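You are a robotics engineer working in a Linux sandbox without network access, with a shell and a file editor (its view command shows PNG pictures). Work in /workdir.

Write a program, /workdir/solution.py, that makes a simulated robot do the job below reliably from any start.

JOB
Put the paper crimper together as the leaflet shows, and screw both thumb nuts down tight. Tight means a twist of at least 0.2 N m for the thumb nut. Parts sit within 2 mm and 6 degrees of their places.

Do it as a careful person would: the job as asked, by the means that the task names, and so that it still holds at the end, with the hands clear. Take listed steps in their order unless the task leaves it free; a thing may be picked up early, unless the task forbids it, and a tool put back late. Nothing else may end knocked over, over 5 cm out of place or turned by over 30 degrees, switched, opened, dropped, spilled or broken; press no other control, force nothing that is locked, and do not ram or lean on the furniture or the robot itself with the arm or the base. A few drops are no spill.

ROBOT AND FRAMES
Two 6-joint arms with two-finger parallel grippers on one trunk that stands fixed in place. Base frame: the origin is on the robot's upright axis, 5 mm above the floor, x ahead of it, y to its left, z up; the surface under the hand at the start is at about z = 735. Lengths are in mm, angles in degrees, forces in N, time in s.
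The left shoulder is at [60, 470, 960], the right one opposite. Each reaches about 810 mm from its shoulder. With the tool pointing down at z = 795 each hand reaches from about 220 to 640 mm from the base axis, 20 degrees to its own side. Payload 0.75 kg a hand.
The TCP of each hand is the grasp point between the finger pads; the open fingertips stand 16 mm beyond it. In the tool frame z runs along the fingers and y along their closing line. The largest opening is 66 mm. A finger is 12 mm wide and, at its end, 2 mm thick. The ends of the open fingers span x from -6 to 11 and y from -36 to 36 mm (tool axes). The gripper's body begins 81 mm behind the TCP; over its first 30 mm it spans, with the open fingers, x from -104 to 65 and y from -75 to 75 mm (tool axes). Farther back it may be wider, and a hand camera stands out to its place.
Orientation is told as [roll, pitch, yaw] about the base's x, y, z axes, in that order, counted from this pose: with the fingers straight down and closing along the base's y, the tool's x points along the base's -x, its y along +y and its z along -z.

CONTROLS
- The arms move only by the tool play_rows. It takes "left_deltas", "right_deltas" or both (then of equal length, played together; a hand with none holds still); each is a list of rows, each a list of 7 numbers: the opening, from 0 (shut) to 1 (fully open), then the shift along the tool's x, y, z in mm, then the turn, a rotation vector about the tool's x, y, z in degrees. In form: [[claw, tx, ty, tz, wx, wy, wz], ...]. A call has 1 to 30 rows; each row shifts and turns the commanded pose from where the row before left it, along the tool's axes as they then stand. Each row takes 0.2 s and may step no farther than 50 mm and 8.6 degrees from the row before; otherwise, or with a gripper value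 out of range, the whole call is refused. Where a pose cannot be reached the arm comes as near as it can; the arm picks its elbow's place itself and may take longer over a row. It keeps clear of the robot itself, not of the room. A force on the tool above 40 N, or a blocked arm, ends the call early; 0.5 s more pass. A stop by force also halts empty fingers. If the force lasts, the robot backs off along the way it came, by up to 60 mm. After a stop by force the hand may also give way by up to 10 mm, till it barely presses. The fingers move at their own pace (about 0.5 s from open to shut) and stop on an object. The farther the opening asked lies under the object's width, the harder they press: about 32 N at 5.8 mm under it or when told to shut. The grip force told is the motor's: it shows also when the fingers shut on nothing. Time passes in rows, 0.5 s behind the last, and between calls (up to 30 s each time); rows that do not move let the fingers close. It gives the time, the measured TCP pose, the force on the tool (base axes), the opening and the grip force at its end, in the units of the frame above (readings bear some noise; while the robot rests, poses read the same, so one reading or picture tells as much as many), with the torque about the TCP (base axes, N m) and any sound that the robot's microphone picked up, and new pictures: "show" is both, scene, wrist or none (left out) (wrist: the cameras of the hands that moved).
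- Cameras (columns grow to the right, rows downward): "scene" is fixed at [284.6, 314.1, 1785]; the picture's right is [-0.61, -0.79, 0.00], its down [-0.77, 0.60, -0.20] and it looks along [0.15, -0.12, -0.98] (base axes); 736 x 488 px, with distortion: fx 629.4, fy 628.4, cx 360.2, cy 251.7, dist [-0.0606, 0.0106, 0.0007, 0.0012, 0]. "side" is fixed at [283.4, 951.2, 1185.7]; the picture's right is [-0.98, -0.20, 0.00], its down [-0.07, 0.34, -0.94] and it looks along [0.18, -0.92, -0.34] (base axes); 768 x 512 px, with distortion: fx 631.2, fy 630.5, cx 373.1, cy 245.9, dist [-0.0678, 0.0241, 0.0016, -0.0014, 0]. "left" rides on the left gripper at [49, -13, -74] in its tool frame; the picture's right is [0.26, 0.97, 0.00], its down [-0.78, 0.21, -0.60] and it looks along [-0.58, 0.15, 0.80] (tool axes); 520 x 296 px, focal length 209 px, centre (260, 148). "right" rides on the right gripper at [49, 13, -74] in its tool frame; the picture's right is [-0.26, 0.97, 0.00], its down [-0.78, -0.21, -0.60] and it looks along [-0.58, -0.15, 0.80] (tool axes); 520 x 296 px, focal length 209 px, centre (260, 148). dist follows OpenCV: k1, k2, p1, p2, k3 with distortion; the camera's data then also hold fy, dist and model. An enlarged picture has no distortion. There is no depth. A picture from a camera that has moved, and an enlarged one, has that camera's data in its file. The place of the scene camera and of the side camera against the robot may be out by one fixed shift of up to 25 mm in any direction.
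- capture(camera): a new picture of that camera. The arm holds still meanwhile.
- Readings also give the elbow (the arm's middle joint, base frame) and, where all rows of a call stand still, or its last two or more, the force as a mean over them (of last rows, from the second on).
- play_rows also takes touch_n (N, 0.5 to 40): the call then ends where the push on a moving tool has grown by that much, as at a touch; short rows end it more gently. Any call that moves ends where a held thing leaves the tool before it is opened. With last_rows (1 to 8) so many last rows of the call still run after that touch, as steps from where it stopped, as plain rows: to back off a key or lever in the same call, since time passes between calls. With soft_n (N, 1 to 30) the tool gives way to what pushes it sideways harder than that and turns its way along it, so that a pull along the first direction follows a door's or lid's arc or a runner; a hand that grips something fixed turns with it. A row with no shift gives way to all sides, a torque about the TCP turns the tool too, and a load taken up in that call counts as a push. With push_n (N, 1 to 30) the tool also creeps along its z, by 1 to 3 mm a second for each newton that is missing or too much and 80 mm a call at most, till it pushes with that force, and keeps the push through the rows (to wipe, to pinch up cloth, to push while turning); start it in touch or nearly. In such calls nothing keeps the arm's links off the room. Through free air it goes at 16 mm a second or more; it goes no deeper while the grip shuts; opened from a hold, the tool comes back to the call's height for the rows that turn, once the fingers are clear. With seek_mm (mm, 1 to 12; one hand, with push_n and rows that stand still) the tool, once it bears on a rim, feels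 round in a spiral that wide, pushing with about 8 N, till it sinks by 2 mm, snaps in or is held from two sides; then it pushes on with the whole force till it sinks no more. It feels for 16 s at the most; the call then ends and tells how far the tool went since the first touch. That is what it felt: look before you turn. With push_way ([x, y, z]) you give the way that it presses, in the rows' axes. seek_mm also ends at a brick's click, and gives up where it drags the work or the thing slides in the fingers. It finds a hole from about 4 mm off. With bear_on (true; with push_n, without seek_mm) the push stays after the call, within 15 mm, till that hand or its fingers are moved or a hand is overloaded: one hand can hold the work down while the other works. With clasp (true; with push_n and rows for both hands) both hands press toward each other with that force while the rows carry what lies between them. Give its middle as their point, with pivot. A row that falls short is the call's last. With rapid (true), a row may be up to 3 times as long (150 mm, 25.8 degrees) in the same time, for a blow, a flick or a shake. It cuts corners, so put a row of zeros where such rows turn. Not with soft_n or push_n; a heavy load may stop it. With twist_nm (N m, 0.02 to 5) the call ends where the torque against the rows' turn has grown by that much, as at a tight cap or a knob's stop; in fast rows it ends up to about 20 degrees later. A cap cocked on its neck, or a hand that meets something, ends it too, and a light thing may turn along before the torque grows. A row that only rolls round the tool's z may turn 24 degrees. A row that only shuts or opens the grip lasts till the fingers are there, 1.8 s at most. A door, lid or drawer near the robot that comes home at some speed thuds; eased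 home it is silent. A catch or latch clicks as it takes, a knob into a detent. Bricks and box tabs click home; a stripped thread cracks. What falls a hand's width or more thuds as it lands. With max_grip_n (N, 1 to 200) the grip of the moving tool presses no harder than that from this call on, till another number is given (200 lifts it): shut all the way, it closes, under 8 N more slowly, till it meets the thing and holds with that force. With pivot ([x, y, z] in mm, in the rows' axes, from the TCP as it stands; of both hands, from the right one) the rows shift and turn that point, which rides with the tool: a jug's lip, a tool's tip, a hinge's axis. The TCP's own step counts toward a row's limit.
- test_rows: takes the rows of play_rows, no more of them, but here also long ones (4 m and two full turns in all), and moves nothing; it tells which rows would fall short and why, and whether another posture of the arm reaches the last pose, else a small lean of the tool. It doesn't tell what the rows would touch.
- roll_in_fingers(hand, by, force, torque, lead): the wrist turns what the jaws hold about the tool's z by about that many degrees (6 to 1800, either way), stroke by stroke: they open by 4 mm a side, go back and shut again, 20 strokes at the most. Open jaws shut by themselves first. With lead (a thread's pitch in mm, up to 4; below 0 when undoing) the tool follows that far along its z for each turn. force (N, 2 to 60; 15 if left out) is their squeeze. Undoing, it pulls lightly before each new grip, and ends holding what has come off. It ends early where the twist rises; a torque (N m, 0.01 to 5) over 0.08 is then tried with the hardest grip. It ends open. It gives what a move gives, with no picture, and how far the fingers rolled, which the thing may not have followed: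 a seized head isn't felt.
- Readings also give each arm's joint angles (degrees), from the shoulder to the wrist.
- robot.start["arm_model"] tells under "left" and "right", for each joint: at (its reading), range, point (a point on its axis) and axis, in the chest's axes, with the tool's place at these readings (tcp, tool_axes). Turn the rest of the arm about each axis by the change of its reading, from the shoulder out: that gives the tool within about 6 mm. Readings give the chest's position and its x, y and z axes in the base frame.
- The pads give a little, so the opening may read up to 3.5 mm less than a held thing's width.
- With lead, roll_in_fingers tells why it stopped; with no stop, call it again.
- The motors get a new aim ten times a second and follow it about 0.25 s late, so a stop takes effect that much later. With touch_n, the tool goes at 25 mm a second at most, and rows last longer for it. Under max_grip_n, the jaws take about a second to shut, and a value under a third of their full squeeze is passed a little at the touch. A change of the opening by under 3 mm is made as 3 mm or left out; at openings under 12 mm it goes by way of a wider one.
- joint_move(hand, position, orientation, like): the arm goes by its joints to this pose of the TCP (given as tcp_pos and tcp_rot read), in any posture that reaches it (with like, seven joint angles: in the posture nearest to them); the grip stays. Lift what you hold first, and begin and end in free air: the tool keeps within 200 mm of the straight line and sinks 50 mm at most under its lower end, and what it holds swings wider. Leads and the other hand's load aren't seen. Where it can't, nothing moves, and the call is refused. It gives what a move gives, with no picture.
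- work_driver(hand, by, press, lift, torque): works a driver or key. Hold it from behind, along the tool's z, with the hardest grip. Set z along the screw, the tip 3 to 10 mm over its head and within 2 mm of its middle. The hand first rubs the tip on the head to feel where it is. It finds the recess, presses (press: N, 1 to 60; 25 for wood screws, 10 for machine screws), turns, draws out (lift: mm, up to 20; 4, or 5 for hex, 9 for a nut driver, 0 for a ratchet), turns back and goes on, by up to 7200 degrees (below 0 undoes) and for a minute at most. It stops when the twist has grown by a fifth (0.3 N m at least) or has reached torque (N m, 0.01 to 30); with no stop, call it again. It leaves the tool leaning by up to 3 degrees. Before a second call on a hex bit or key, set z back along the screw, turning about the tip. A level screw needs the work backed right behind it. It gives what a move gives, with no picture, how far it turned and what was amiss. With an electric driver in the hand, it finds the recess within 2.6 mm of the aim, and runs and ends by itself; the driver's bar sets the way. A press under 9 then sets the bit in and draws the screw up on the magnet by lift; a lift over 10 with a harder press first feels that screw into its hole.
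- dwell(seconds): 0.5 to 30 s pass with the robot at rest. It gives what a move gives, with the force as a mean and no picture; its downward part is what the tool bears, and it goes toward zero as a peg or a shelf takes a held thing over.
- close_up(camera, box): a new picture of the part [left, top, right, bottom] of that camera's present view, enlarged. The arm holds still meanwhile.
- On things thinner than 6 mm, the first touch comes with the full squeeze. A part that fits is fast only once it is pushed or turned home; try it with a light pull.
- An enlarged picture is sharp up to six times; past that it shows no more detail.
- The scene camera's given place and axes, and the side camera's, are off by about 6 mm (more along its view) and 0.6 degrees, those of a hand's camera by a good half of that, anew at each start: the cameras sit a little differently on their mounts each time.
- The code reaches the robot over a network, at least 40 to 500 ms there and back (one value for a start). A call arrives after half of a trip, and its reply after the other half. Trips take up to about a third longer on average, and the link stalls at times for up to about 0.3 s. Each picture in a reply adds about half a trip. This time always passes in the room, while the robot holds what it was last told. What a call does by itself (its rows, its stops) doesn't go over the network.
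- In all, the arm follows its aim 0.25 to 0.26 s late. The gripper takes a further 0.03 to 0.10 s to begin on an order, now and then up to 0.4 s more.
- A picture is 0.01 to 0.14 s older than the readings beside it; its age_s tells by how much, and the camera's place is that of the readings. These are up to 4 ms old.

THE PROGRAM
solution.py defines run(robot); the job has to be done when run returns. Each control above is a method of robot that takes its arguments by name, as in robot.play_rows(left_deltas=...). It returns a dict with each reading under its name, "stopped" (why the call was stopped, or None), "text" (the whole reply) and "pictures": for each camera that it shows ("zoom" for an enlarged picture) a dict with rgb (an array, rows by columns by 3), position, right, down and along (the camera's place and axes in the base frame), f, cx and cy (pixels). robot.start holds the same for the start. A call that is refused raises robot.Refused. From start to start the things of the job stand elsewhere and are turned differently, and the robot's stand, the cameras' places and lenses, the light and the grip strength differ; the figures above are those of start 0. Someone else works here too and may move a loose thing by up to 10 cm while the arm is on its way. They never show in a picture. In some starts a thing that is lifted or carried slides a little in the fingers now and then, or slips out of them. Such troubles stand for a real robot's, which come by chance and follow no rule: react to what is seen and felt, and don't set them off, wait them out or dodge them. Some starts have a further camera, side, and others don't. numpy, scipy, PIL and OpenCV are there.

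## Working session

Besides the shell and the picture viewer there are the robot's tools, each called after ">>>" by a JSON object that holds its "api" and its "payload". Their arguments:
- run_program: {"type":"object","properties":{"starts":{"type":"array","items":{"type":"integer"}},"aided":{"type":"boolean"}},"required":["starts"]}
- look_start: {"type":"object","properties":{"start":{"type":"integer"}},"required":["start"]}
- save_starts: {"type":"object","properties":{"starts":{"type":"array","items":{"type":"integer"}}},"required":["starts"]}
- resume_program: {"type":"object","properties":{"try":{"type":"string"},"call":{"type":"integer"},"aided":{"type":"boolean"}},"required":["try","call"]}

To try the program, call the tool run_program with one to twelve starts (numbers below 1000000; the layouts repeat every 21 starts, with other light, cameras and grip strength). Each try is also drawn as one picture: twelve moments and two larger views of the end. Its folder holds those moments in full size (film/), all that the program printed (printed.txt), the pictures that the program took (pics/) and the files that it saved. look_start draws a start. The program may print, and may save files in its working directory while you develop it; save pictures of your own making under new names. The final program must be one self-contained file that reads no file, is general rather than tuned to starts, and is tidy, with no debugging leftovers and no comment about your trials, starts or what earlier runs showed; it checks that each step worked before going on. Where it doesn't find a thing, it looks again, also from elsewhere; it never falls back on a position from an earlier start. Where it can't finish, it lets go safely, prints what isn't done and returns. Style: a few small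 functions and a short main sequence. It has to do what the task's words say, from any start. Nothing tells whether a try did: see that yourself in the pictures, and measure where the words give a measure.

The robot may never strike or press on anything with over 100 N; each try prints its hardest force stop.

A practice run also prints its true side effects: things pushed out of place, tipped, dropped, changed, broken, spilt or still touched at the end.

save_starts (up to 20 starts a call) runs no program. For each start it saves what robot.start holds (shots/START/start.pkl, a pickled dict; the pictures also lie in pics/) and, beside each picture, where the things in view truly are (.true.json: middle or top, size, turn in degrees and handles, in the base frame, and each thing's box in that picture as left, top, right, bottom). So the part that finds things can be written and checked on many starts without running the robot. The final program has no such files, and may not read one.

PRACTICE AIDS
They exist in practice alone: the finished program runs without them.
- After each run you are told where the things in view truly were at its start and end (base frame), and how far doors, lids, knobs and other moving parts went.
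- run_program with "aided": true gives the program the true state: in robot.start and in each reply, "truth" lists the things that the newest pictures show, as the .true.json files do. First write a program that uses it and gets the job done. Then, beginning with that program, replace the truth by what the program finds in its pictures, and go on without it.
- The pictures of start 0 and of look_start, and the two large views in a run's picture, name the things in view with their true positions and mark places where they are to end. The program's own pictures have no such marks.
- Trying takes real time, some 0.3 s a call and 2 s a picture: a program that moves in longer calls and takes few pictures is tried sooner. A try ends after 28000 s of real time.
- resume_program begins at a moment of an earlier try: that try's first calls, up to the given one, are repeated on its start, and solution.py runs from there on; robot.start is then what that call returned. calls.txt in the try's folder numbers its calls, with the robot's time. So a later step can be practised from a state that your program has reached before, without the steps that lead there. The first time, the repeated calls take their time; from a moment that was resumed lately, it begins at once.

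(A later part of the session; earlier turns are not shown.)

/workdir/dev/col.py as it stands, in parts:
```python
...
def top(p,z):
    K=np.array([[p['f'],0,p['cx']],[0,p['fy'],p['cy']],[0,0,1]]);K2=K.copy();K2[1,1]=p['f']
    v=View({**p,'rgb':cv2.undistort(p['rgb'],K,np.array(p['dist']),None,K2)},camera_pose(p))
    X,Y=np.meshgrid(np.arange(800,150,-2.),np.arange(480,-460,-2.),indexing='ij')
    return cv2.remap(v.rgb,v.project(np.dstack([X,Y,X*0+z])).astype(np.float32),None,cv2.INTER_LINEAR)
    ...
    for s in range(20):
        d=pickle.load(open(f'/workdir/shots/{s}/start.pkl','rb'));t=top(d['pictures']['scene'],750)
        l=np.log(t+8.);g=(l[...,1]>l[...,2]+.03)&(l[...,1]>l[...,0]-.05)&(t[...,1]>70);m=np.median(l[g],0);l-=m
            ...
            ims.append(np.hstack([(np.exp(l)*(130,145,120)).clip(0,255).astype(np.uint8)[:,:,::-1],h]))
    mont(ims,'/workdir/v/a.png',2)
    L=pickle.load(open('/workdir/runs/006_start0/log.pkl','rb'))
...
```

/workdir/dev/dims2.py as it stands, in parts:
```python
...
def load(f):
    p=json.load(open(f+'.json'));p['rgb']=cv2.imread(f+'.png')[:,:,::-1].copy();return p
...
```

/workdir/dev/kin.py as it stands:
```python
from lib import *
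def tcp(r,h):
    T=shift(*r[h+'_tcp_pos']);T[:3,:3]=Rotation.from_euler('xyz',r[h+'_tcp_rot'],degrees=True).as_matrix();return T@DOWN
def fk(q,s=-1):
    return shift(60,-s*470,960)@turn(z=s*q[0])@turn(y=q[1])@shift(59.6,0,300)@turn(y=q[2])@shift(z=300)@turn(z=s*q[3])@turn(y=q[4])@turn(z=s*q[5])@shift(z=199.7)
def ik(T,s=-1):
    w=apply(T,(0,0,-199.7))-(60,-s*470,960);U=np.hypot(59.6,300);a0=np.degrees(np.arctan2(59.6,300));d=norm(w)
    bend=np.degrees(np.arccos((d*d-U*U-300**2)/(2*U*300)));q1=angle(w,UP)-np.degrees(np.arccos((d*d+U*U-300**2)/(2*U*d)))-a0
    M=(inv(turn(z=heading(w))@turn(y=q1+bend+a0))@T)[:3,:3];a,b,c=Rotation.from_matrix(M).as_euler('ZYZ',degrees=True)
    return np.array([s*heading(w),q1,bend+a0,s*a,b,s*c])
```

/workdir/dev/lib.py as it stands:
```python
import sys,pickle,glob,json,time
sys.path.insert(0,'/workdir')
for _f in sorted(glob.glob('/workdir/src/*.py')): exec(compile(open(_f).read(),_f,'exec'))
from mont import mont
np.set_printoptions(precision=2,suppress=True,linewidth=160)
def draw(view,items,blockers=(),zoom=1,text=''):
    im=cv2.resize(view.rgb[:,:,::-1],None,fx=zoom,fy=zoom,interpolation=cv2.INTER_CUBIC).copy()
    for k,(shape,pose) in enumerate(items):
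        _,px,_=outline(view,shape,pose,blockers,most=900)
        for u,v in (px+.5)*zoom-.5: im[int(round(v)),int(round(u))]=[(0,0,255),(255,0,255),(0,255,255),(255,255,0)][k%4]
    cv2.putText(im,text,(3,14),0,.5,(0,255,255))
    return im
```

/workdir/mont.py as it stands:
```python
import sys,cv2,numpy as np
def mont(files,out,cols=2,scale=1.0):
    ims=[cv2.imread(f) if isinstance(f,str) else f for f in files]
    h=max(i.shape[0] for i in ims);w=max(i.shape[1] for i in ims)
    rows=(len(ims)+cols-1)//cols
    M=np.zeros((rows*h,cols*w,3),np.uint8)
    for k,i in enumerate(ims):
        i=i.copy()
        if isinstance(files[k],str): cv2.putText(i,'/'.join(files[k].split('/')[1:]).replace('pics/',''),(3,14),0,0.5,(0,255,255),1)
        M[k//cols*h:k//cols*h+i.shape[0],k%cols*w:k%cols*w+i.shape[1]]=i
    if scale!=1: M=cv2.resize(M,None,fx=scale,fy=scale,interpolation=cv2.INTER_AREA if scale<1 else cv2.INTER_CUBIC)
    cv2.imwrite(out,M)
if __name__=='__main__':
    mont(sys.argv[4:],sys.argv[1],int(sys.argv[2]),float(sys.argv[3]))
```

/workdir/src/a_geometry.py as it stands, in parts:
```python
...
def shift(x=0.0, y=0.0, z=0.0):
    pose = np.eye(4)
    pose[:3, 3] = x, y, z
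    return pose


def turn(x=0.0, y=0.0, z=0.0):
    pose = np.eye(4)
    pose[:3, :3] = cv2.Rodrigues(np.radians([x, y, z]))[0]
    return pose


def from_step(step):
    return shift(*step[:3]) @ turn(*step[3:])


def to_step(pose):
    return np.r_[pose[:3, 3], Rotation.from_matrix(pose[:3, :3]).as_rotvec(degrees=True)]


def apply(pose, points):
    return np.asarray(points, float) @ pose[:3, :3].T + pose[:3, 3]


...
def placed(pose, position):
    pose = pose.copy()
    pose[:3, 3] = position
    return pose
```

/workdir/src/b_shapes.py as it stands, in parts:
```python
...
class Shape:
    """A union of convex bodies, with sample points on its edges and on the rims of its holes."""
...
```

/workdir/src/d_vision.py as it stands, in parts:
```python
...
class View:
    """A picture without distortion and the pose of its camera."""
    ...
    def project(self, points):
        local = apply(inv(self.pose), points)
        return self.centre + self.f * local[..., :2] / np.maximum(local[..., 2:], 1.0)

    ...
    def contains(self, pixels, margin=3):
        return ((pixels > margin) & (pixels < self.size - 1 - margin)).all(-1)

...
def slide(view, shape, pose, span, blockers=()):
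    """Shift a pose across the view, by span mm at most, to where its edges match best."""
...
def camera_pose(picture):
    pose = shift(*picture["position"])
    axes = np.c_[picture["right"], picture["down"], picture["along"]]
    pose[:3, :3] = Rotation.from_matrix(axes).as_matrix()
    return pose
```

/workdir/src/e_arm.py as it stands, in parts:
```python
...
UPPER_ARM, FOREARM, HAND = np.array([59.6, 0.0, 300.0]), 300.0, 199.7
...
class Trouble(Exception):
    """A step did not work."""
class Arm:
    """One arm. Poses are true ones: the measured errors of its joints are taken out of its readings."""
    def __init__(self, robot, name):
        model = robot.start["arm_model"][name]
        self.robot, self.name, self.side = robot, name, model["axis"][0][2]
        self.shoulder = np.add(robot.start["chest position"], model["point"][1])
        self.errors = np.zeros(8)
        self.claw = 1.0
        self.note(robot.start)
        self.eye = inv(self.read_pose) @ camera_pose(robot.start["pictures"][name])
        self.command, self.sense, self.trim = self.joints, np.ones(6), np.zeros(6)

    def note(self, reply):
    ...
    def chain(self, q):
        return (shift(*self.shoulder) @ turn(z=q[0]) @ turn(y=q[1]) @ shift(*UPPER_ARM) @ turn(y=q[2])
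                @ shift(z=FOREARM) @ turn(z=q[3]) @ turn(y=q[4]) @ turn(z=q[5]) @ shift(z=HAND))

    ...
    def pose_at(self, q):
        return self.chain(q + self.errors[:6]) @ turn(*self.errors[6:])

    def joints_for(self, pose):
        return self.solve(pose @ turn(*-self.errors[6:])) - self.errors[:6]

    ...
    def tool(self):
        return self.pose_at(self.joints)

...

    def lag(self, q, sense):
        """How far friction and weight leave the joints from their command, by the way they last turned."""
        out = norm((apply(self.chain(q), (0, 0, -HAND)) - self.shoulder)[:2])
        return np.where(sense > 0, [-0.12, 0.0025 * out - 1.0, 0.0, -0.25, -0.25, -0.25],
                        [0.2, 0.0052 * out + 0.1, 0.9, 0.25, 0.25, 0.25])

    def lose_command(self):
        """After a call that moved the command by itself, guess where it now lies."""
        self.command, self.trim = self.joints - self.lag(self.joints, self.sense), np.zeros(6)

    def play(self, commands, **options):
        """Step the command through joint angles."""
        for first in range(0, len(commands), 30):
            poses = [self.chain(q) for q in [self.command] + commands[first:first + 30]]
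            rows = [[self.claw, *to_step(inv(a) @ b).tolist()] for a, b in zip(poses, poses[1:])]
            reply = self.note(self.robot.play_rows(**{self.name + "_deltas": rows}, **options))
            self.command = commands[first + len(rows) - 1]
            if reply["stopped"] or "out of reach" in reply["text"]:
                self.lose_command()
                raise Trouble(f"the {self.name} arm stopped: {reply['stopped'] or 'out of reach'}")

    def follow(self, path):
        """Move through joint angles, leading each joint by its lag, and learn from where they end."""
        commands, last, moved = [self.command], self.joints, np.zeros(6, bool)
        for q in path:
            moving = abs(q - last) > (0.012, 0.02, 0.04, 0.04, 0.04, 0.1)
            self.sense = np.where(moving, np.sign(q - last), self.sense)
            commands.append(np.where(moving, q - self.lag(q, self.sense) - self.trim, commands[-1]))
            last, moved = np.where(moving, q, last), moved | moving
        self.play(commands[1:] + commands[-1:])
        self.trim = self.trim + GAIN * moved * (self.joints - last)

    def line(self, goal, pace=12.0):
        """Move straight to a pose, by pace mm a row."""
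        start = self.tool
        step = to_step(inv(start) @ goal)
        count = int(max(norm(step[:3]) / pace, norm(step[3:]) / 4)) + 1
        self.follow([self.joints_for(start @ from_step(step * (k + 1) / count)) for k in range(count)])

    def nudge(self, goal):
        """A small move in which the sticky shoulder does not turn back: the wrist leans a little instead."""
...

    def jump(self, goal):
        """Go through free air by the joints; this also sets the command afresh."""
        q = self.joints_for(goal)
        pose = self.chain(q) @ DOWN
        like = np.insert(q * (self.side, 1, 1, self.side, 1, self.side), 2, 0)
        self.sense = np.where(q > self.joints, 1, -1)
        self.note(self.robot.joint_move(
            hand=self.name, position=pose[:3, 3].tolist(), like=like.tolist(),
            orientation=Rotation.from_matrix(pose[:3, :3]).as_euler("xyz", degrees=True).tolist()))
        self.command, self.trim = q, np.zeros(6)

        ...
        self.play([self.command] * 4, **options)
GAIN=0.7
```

```bash
cd /workdir && python - <<'E'
s=open('src/e_arm.py').read()
a=s.index("    def lag(self");b=s.index("    def jump(self")
s=s[:a]+'''    def lag(self, q, sense):
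        """How far weight and friction leave the joints from their command as they turn one way, or stand."""
        out = norm((apply(self.chain(q), (0, 0, -HAND)) - self.shoulder)[:2])
        sag = np.array([0.02, 0.0038 * out - 0.45, 0.5, 0.03, 0.0, 0.0])
        return sag + self.trim - sense * np.array([0.13, 0.0013 * out + 0.55, 0.45, 0.16, 0.25, 0.15])

    def play(self, commands, **options):
        """Step the command through joint angles."""
        for first in range(0, len(commands), 30):
            poses = [self.chain(q) for q in [self.command] + commands[first:first + 30]]
            rows = [[self.claw, *to_step(inv(a) @ b).round(6).tolist()] for a, b in zip(poses, poses[1:])]
            reply = self.note(self.robot.play_rows(**{self.name + "_deltas": rows}, **options))
            self.command = commands[first + len(rows) - 1]
            if reply["stopped"] or "out of reach" in reply["text"]:
                self.command = self.joints - self.lag(self.joints, 0)
                raise Trouble(f"the {self.name} arm stopped: {reply['stopped'] or 'out of reach'}")

    def follow(self, path):
        """Move through joint angles, leading each joint by its lag."""
        senses = np.clip(np.diff([self.joints, *path], axis=0) / 0.03, -1, 1)
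        commands = [q - self.lag(q, sense) for q, sense in zip([self.joints, *path], [0.7 * senses[0], *senses])]
        self.play(commands + commands[-1:])

    def line(self, goal, pace=12.0):
        """Move straight to a pose, by about pace mm a row, and slow down towards it."""
        start = self.tool
        step = to_step(inv(start) @ goal)
        shares = np.linspace(0, 1, int(max(norm(step[:3]) / pace, norm(step[3:]) / 3)) + 4)[1:]
        self.follow([self.joints_for(start @ from_step(step * np.sin(share * np.pi / 2))) for share in shares])

    def aim(self, goal):
        """Set the wrist alone so that lowering the shoulder alone leads to the goal. Gives the way to go."""
        free, lead = [1, 3, 4, 5], np.zeros(6)
        for _ in range(8):
            def miss(change):
                there = self.pose_at(self.joints + change @ np.eye(6)[free])
                return to_step(inv(goal @ shift(*TIP)) @ there @ shift(*TIP))[[0, 1, 2, 5]]
            change = least_squares(miss, np.zeros(4)).x @ np.eye(6)[free]
            off = abs(change) > (np.inf, np.inf, np.inf, 0.1, 0.1, 0.4)
            LOG.append(change)
            if not off.any():
                break
            wanted = self.joints + change * off
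            self.follow([wanted + (lead - back) * off for back in (0.9, 0.9, 0.6, 0.3, 0)])
            lead += 0.5 * (wanted - self.joints) * off
        return change[1]

'''+s[b:]
s=s.replace("        self.sense = np.where(q > self.joints, 1, -1)\n","").replace("self.command, self.sense, self.trim = self.joints, np.ones(6), np.zeros(6)","self.command, self.trim = self.joints, np.zeros(6)").replace("GAIN=0.7","LOG=[]")
open('src/e_arm.py','w').write(s)
E
cat > solution.py <<'E'
import sys; sys.path.insert(0,'/workdir/dev')
from lib import *
def run(robot):
    np.set_printoptions(formatter={'float':lambda x:f'{x:4.1f}'})
    L,R=Arm(robot,'left'),Arm(robot,'right');R.jump(shift(300,-540,960)@DOWN)
    rng=np.random.default_rng(int(robot.start['left_tcp_pos'][0]))
    for k in range(12):
        g=shift(rng.uniform(450,590),rng.uniform(420,480),870)@turn(z=rng.choice([0,-90])+rng.uniform(-20,20))@DOWN
        e=lambda h:to_step(L.tool@inv(placed(g,(0,0,0))))-np.r_[g[:3,3]+(0,0,h),0,0,0]
        L.jump(shift(z=40)@g);L.line(shift(z=3.5)@g);e0=e(3.5);LOG.clear()
        d=L.aim(g);q0=L.joints;L.follow([L.joints+np.eye(6)[1]*d*f for f in(.5,1)]);e1=e(0);dq=L.joints-q0
        L.line(shift(z=-8)@g,3)
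        print(e0[:3],len(LOG),e1,dq,e(-8)[:3])
E
```

```text
(no output)
```

>>> {"api": "run_program", "payload": {"starts": [3,11], "aided": true}}

```text
start 3: the program ran to its end; ended at 129 s after 70 calls; force stops 0; side effects: none; picture: runs/014_start3/film.png
truly, at the start (base frame, mm): crimper frame middle [489.0, 314.0, 802.0], turned -77.0 degrees; drive roller middle [544.0, 117.0, 775.0], turned 102.0 degrees; upper roller middle [478.0, 115.0, 775.0], turned -86.0 degrees; bearing block middle [591.0, 119.0, 760.0], turned -178.0 degrees; bearing block middle [561.0, -156.0, 752.0], turned -40.0 degrees; top plate middle [412.0, 97.0, 767.0], turned -79.0 degrees; thumb nut middle [439.0, -158.0, 751.0], turned 33.0 degrees; thumb nut middle [567.0, 22.0, 759.0], turned -113.0 degrees; crimper parts board middle [496.0, 47.0, 763.0], turned -79.0 degrees
truly, at the end (base frame, mm): crimper frame middle [489.0, 314.0, 802.0], turned -77.0 degrees; drive roller middle [544.0, 117.0, 775.0], turned 102.0 degrees; upper roller middle [478.0, 115.0, 775.0], turned -86.0 degrees; bearing block middle [591.0, 119.0, 760.0], turned -178.0 degrees; bearing block middle [561.0, -156.0, 752.0], turned -40.0 degrees; top plate middle [412.0, 97.0, 767.0], turned -79.0 degrees; thumb nut middle [439.0, -158.0, 751.0], turned 33.0 degrees; thumb nut middle [567.0, 22.0, 759.0], turned -113.0 degrees; crimper leaflet middle [745.0, 332.0, 876.0], turned -89.0 degrees; crimper parts board middle [496.0, 47.0, 763.0], turned -79.0 degrees
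[ 0.5 -0.5 -0.4] 6 [-0.6  0.1 -0.7  0.0  1.3 -0.3] [ 0.0  1.0  0.0 -0.0  0.2  0.1] [ 0.9  0.3  1.3]
[ 0.7 -0.3  0.3] 1 [ 0.2 -0.2  0.6 -0.0  0.2  0.1] [ 0.0  0.3  0.0 -0.0 -0.1  0.0] [-0.0  0.0 -1.0]
[ 0.8 -0.3 -0.8] 1 [-0.5 -0.1 -1.5  0.0  0.9 -0.2] [-0.0  0.6  0.0  0.0  0.1 -0.0] [ 0.3  0.5 -1.3]
[ 0.5 -0.1  0.1] 1 [-0.9  0.2 -1.2  0.0  0.6  0.0] [ 0.0  0.6  0.0  0.0  0.1  0.0] [ 0.6  0.2  0.5]
[ 1.6  0.2  0.4] 2 [ 1.2 -0.4  1.1  0.0  0.3  0.0] [-0.1  0.3 -0.0  0.1 -0.2 -0.1] [ 1.1 -0.4  0.1]
[ 0.5 -0.0 -0.8] 1 [-0.7 -0.0 -2.1  0.1  0.6 -0.2] [-0.1  0.7  0.0  0.1  0.0 -0.1] [ 0.5 -0.0 -0.0]
[ 0.9 -0.3 -0.5] 1 [-0.4 -0.3 -2.2 -0.0  0.7 -0.2] [-0.0  0.7  0.0  0.0 -0.0 -0.0] [ 0.9 -0.4 -0.7]
[ 0.3  0.3 -1.5] 2 [-0.2  0.0 -0.7 -0.1  0.8 -0.1] [ 0.0  0.5  0.0 -0.0 -0.0  0.0] [ 0.8  0.8 -0.2]
[ 0.6  0.5 -0.1] 4 [-0.1  0.3 -0.9  0.0  0.5  0.1] [-0.0  0.6  0.0  0.0 -0.0 -0.0] [ 1.1  0.4 -0.2]
[ 0.5 -0.7 -0.6] 8 [ 0.7 -0.4 -1.4  0.2  1.0 -0.3] [-0.0  0.9 -0.2  0.1  0.2 -0.1] [ 0.4  0.1 -0.8]
[ 1.0  0.2 -0.9] 1 [ 0.4  0.3 -1.5  0.2  0.6  0.0] [-0.0  0.6 -0.0  0.0 -0.0 -0.0] [ 0.7 -0.0 -0.1]
[ 0.8 -0.9  0.2] 5 [ 0.4  0.0 -1.1  0.4  0.5 -0.3] [ 0.0  0.6 -0.0 -0.0 -0.0  0.0] [ 0.4 -0.2  0.5]

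start 11: the program ran to its end; ended at 191 s after 95 calls; force stops 0; side effects: none; picture: runs/014_start11/film.png
truly, at the start (base frame, mm): crimper frame middle [495.0, 152.0, 802.0], turned -100.0 degrees; drive roller middle [553.0, -32.0, 775.0], turned 93.0 degrees; upper roller middle [487.0, -25.0, 775.0], turned -86.0 degrees; bearing block middle [331.0, -281.0, 751.0], turned 177.0 degrees; bearing block middle [579.0, -155.0, 759.0], turned -170.0 degrees; top plate middle [420.0, -35.0, 767.0], turned -86.0 degrees; thumb nut middle [474.0, -160.0, 759.0], turned 97.0 degrees; thumb nut middle [555.0, -211.0, 759.0], turned -56.0 degrees; crimper parts board middle [497.0, -95.0, 762.0], turned -86.0 degrees
truly, at the end (base frame, mm): crimper frame middle [495.0, 152.0, 802.0], turned -100.0 degrees; drive roller middle [553.0, -32.0, 775.0], turned 93.0 degrees; upper roller middle [487.0, -25.0, 775.0], turned -86.0 degrees; bearing block middle [331.0, -281.0, 751.0], turned 177.0 degrees; bearing block middle [579.0, -155.0, 759.0], turned -170.0 degrees; top plate middle [420.0, -35.0, 767.0], turned -86.0 degrees; thumb nut middle [474.0, -160.0, 759.0], turned 97.0 degrees; thumb nut middle [555.0, -211.0, 759.0], turned -56.0 degrees; crimper leaflet middle [758.0, 168.0, 875.0], turned -87.0 degrees
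[ 0.3 -0.9 -0.3] 8 [ 2.6  0.5 -0.5  0.5  0.7 -0.1] [-0.0  1.2 -0.6  0.0  0.2 -0.1] [ 0.9 -0.7  0.6]
[ 0.5  1.0 -0.6] 7 [-0.3  0.2 -1.8  0.1  0.9  0.3] [-0.0  0.8  0.0  0.1 -0.0 -0.2] [ 1.1  0.1  0.2]
[ 0.5 -0.8 -1.0] 7 [ 0.5 -0.2 -1.6  0.0  1.1  0.0] [ 0.0  0.9 -0.1 -0.0  0.0  0.0] [ 0.4  0.2 -0.6]
[ 0.6  0.4  0.3] 4 [-0.3  0.3 -1.4  0.0  0.8 -0.3] [ 0.0  0.6  0.1  0.1 -0.0 -0.0] [-0.8  0.0 -1.4]
[ 1.1 -0.6  1.9] 3 [ 0.3 -0.1 -1.2  0.2  0.6  0.2] [-0.0  0.8 -0.1  0.0 -0.0 -0.0] [ 0.1 -0.4 -0.3]
[ 0.7 -0.1 -0.3] 1 [-0.2 -0.5 -0.3 -0.1  0.5  0.1] [-0.0  0.4  0.1 -0.1  0.0 -0.1] [ 0.7 -0.8  1.4]
[ 0.9 -1.4  0.9] 3 [ 0.7  0.1 -0.4  0.3  0.5 -0.2] [ 0.1  0.8 -0.2 -0.0  0.2  0.1] [-0.6 -1.0 -1.6]
[ 0.2 -0.2 -2.0] 1 [ 0.0 -0.4 -1.4 -0.1  0.4 -0.1] [ 0.1  0.4 -0.0 -0.2 -0.1  0.3] [ 0.7  0.0 -0.5]
[ 0.2 -0.4 -0.1] 8 [ 0.5 -0.8 -0.3  0.0  0.4 -0.2] [-0.0  0.6 -0.0 -0.1 -0.2 -0.1] [ 0.3 -0.4 -0.7]
[ 1.0  0.6 -0.6] 8 [ 2.2  0.7 -1.1 -0.0  0.5  0.0] [ 0.0  0.9 -0.0  0.1 -0.1 -0.0] [ 1.2  0.2  0.8]
[ 0.1 -1.4 -0.4] 4 [-0.2 -0.8 -1.3  0.2  0.6 -0.1] [-0.0  0.6  0.1 -0.1 -0.1  0.0] [ 0.2 -0.6 -2.0]
[ 0.7 -0.1 -1.4] 1 [-0.2  0.2 -1.6  0.1  0.6 -0.0] [ 0.0  0.5  0.0  0.0 -0.0  0.0] [ 0.8 -0.2 -0.9]
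```

```bash
cd /workdir
cd dev && python - <<'E'
from col import *
rows=[]
for s in range(20):
    d=pickle.load(open(f'/workdir/shots/{s}/start.pkl','rb'));p=d['pictures']['scene'];t=top(p,750)
    l=np.log(t+8.);ok=t.max(2)>0;g=l[ok];g=g[g[:,1]>np.percentile(g[:,1],35)];m=np.median(g,0)
    L=np.log(cv2.GaussianBlur(p['rgb'].astype(np.float32),(0,0),1)+8)-m
    for th in json.load(open(glob.glob(f'/workdir/shots/{s}/pics/*scene.true.json')[0]))['things']:
        if th['name']=='bearing block' and 'box' in th:
            b=th['box'];u,v=(b[0]+b[2])//2,(b[1]+b[3])//2
            if min(u,v)<20: continue
            c=p['rgb'][v-20:v+20,u-20:u+20];q=L[v-20:v+20,u-20:u+20]
            if c.shape[:2]!=(40,40): continue
            f=lambda x:np.dstack([np.clip(x,0,255)]*3).astype(np.uint8)
            im=cv2.resize(np.hstack([c[:,:,::-1],f(128+500*(q[...,0]-q[...,1])),f(128+500*(q[...,2]-q[...,1]))]),None,fx=3,fy=3,interpolation=0);z=q[19:22,19:22].mean((0,1));cv2.putText(im,f'{s} {z[1]:.2f} {z[0]-z[1]:.2f} {z[2]-z[1]:.2f}',(2,12),0,.45,(0,0,255));rows.append(im)
mont(rows,'/workdir/v/a.png',4)
E
```

```text
(no output)
```

View /workdir/v/a.png

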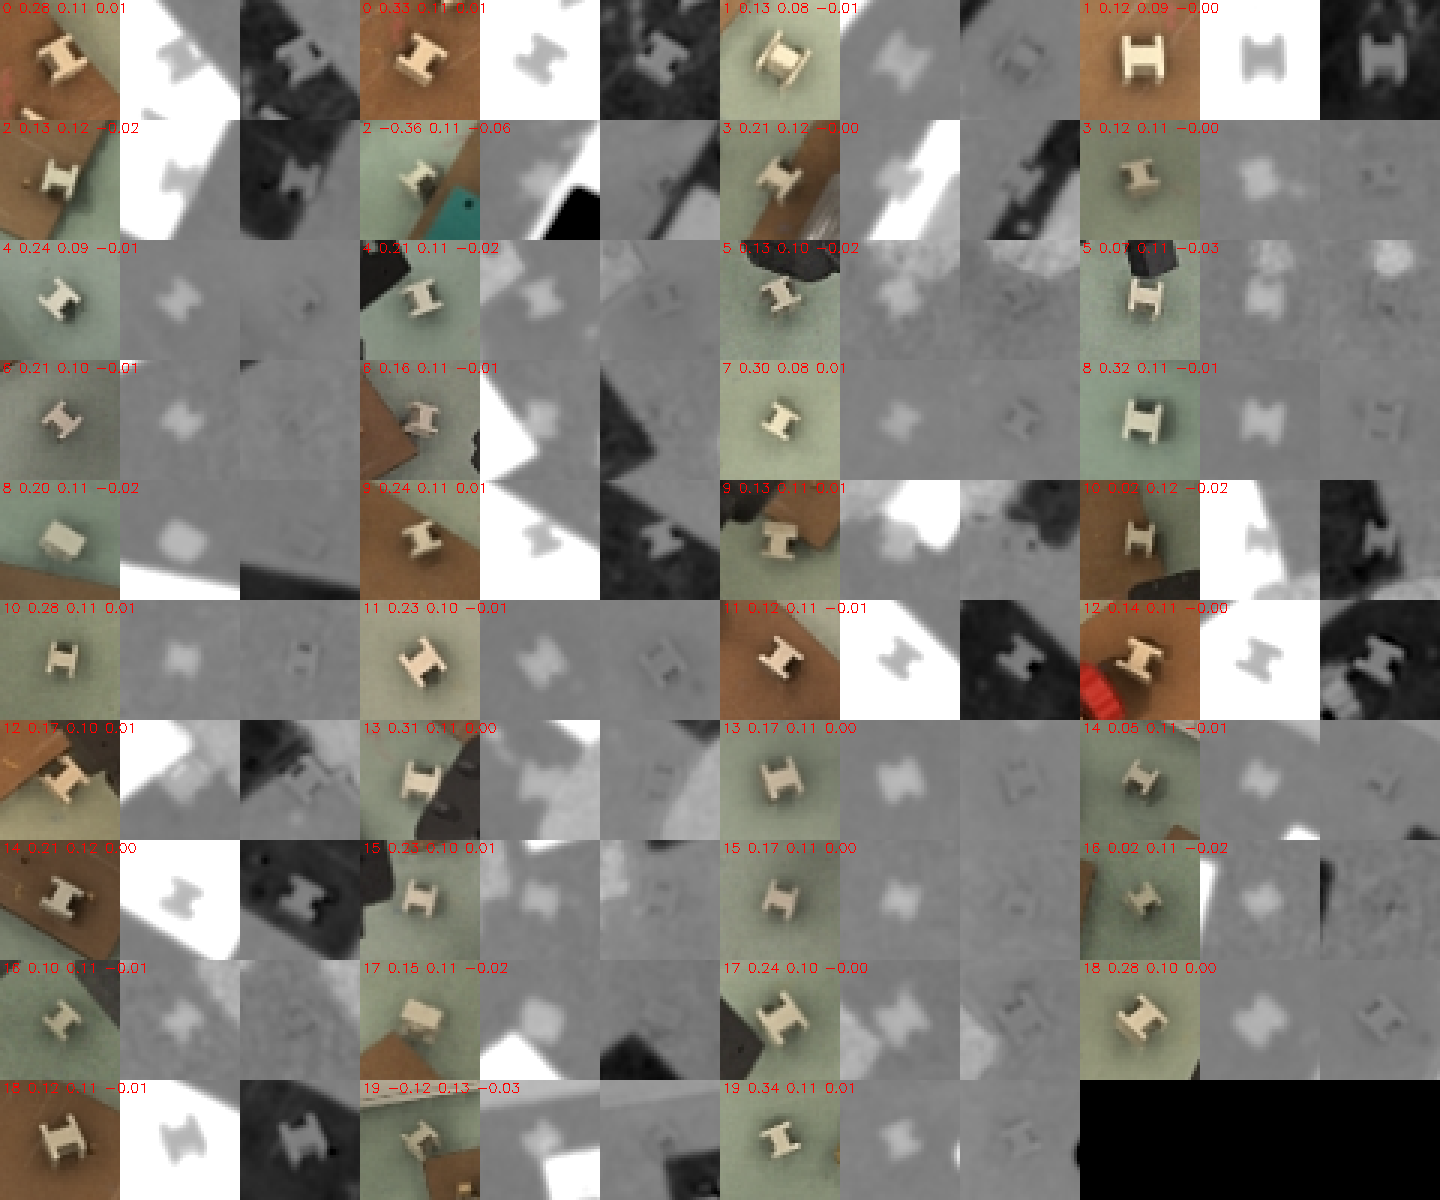

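```bash
cd /workdir/dev && cat > brd.py <<'E'
from kin import *
L=pickle.load(open('/workdir/runs/006_start0/log.pkl','rb'))
bodies=[box((-135,135),(-110,110),(0,8)),box((-104,-24),(-89,-59),(8,20))]
for x,y in product((-112,-28),(59,-6)): bodies+=[box((x-3,x+3),(y-9,y+9),(8,39))]
B=Shape(bodies,2.);P=shift(506,6,735)@turn(z=-90);ims=[]
for k,l in enumerate(L):
    v=View(l['pic'],camera_pose(l['pic']));c=apply(P,[(-112,-6,30),(-28,-6,30),(-64,-74,14)])
    if v.contains(v.project(c)).sum()<2: continue
    X,sc=fit([v],B,slide(v,B,P,30),reaches=(20,20,12,12,8,5,3,2,2));print(k,round(sc,2),end='; ')
    ims.append(cv2.resize(draw(v,[(B,X)],zoom=1.5,text=str(k)),(780,444)))
mont(ims[-6:],'/workdir/v/a.png',2)
E
python brd.py
```

```text
4 0.4; 10 0.49; 12 0.4; 13 0.39; 14 0.24; 16 0.26; 18 0.31; 20 0.34; 22 0.51; 24 0.47; 26 0.42; 27 0.36; 38 0.64; 41 0.3; 42 0.28; 43 0.58; 44 0.44; 45 0.28; 46 0.29; 47 0.36; 
```

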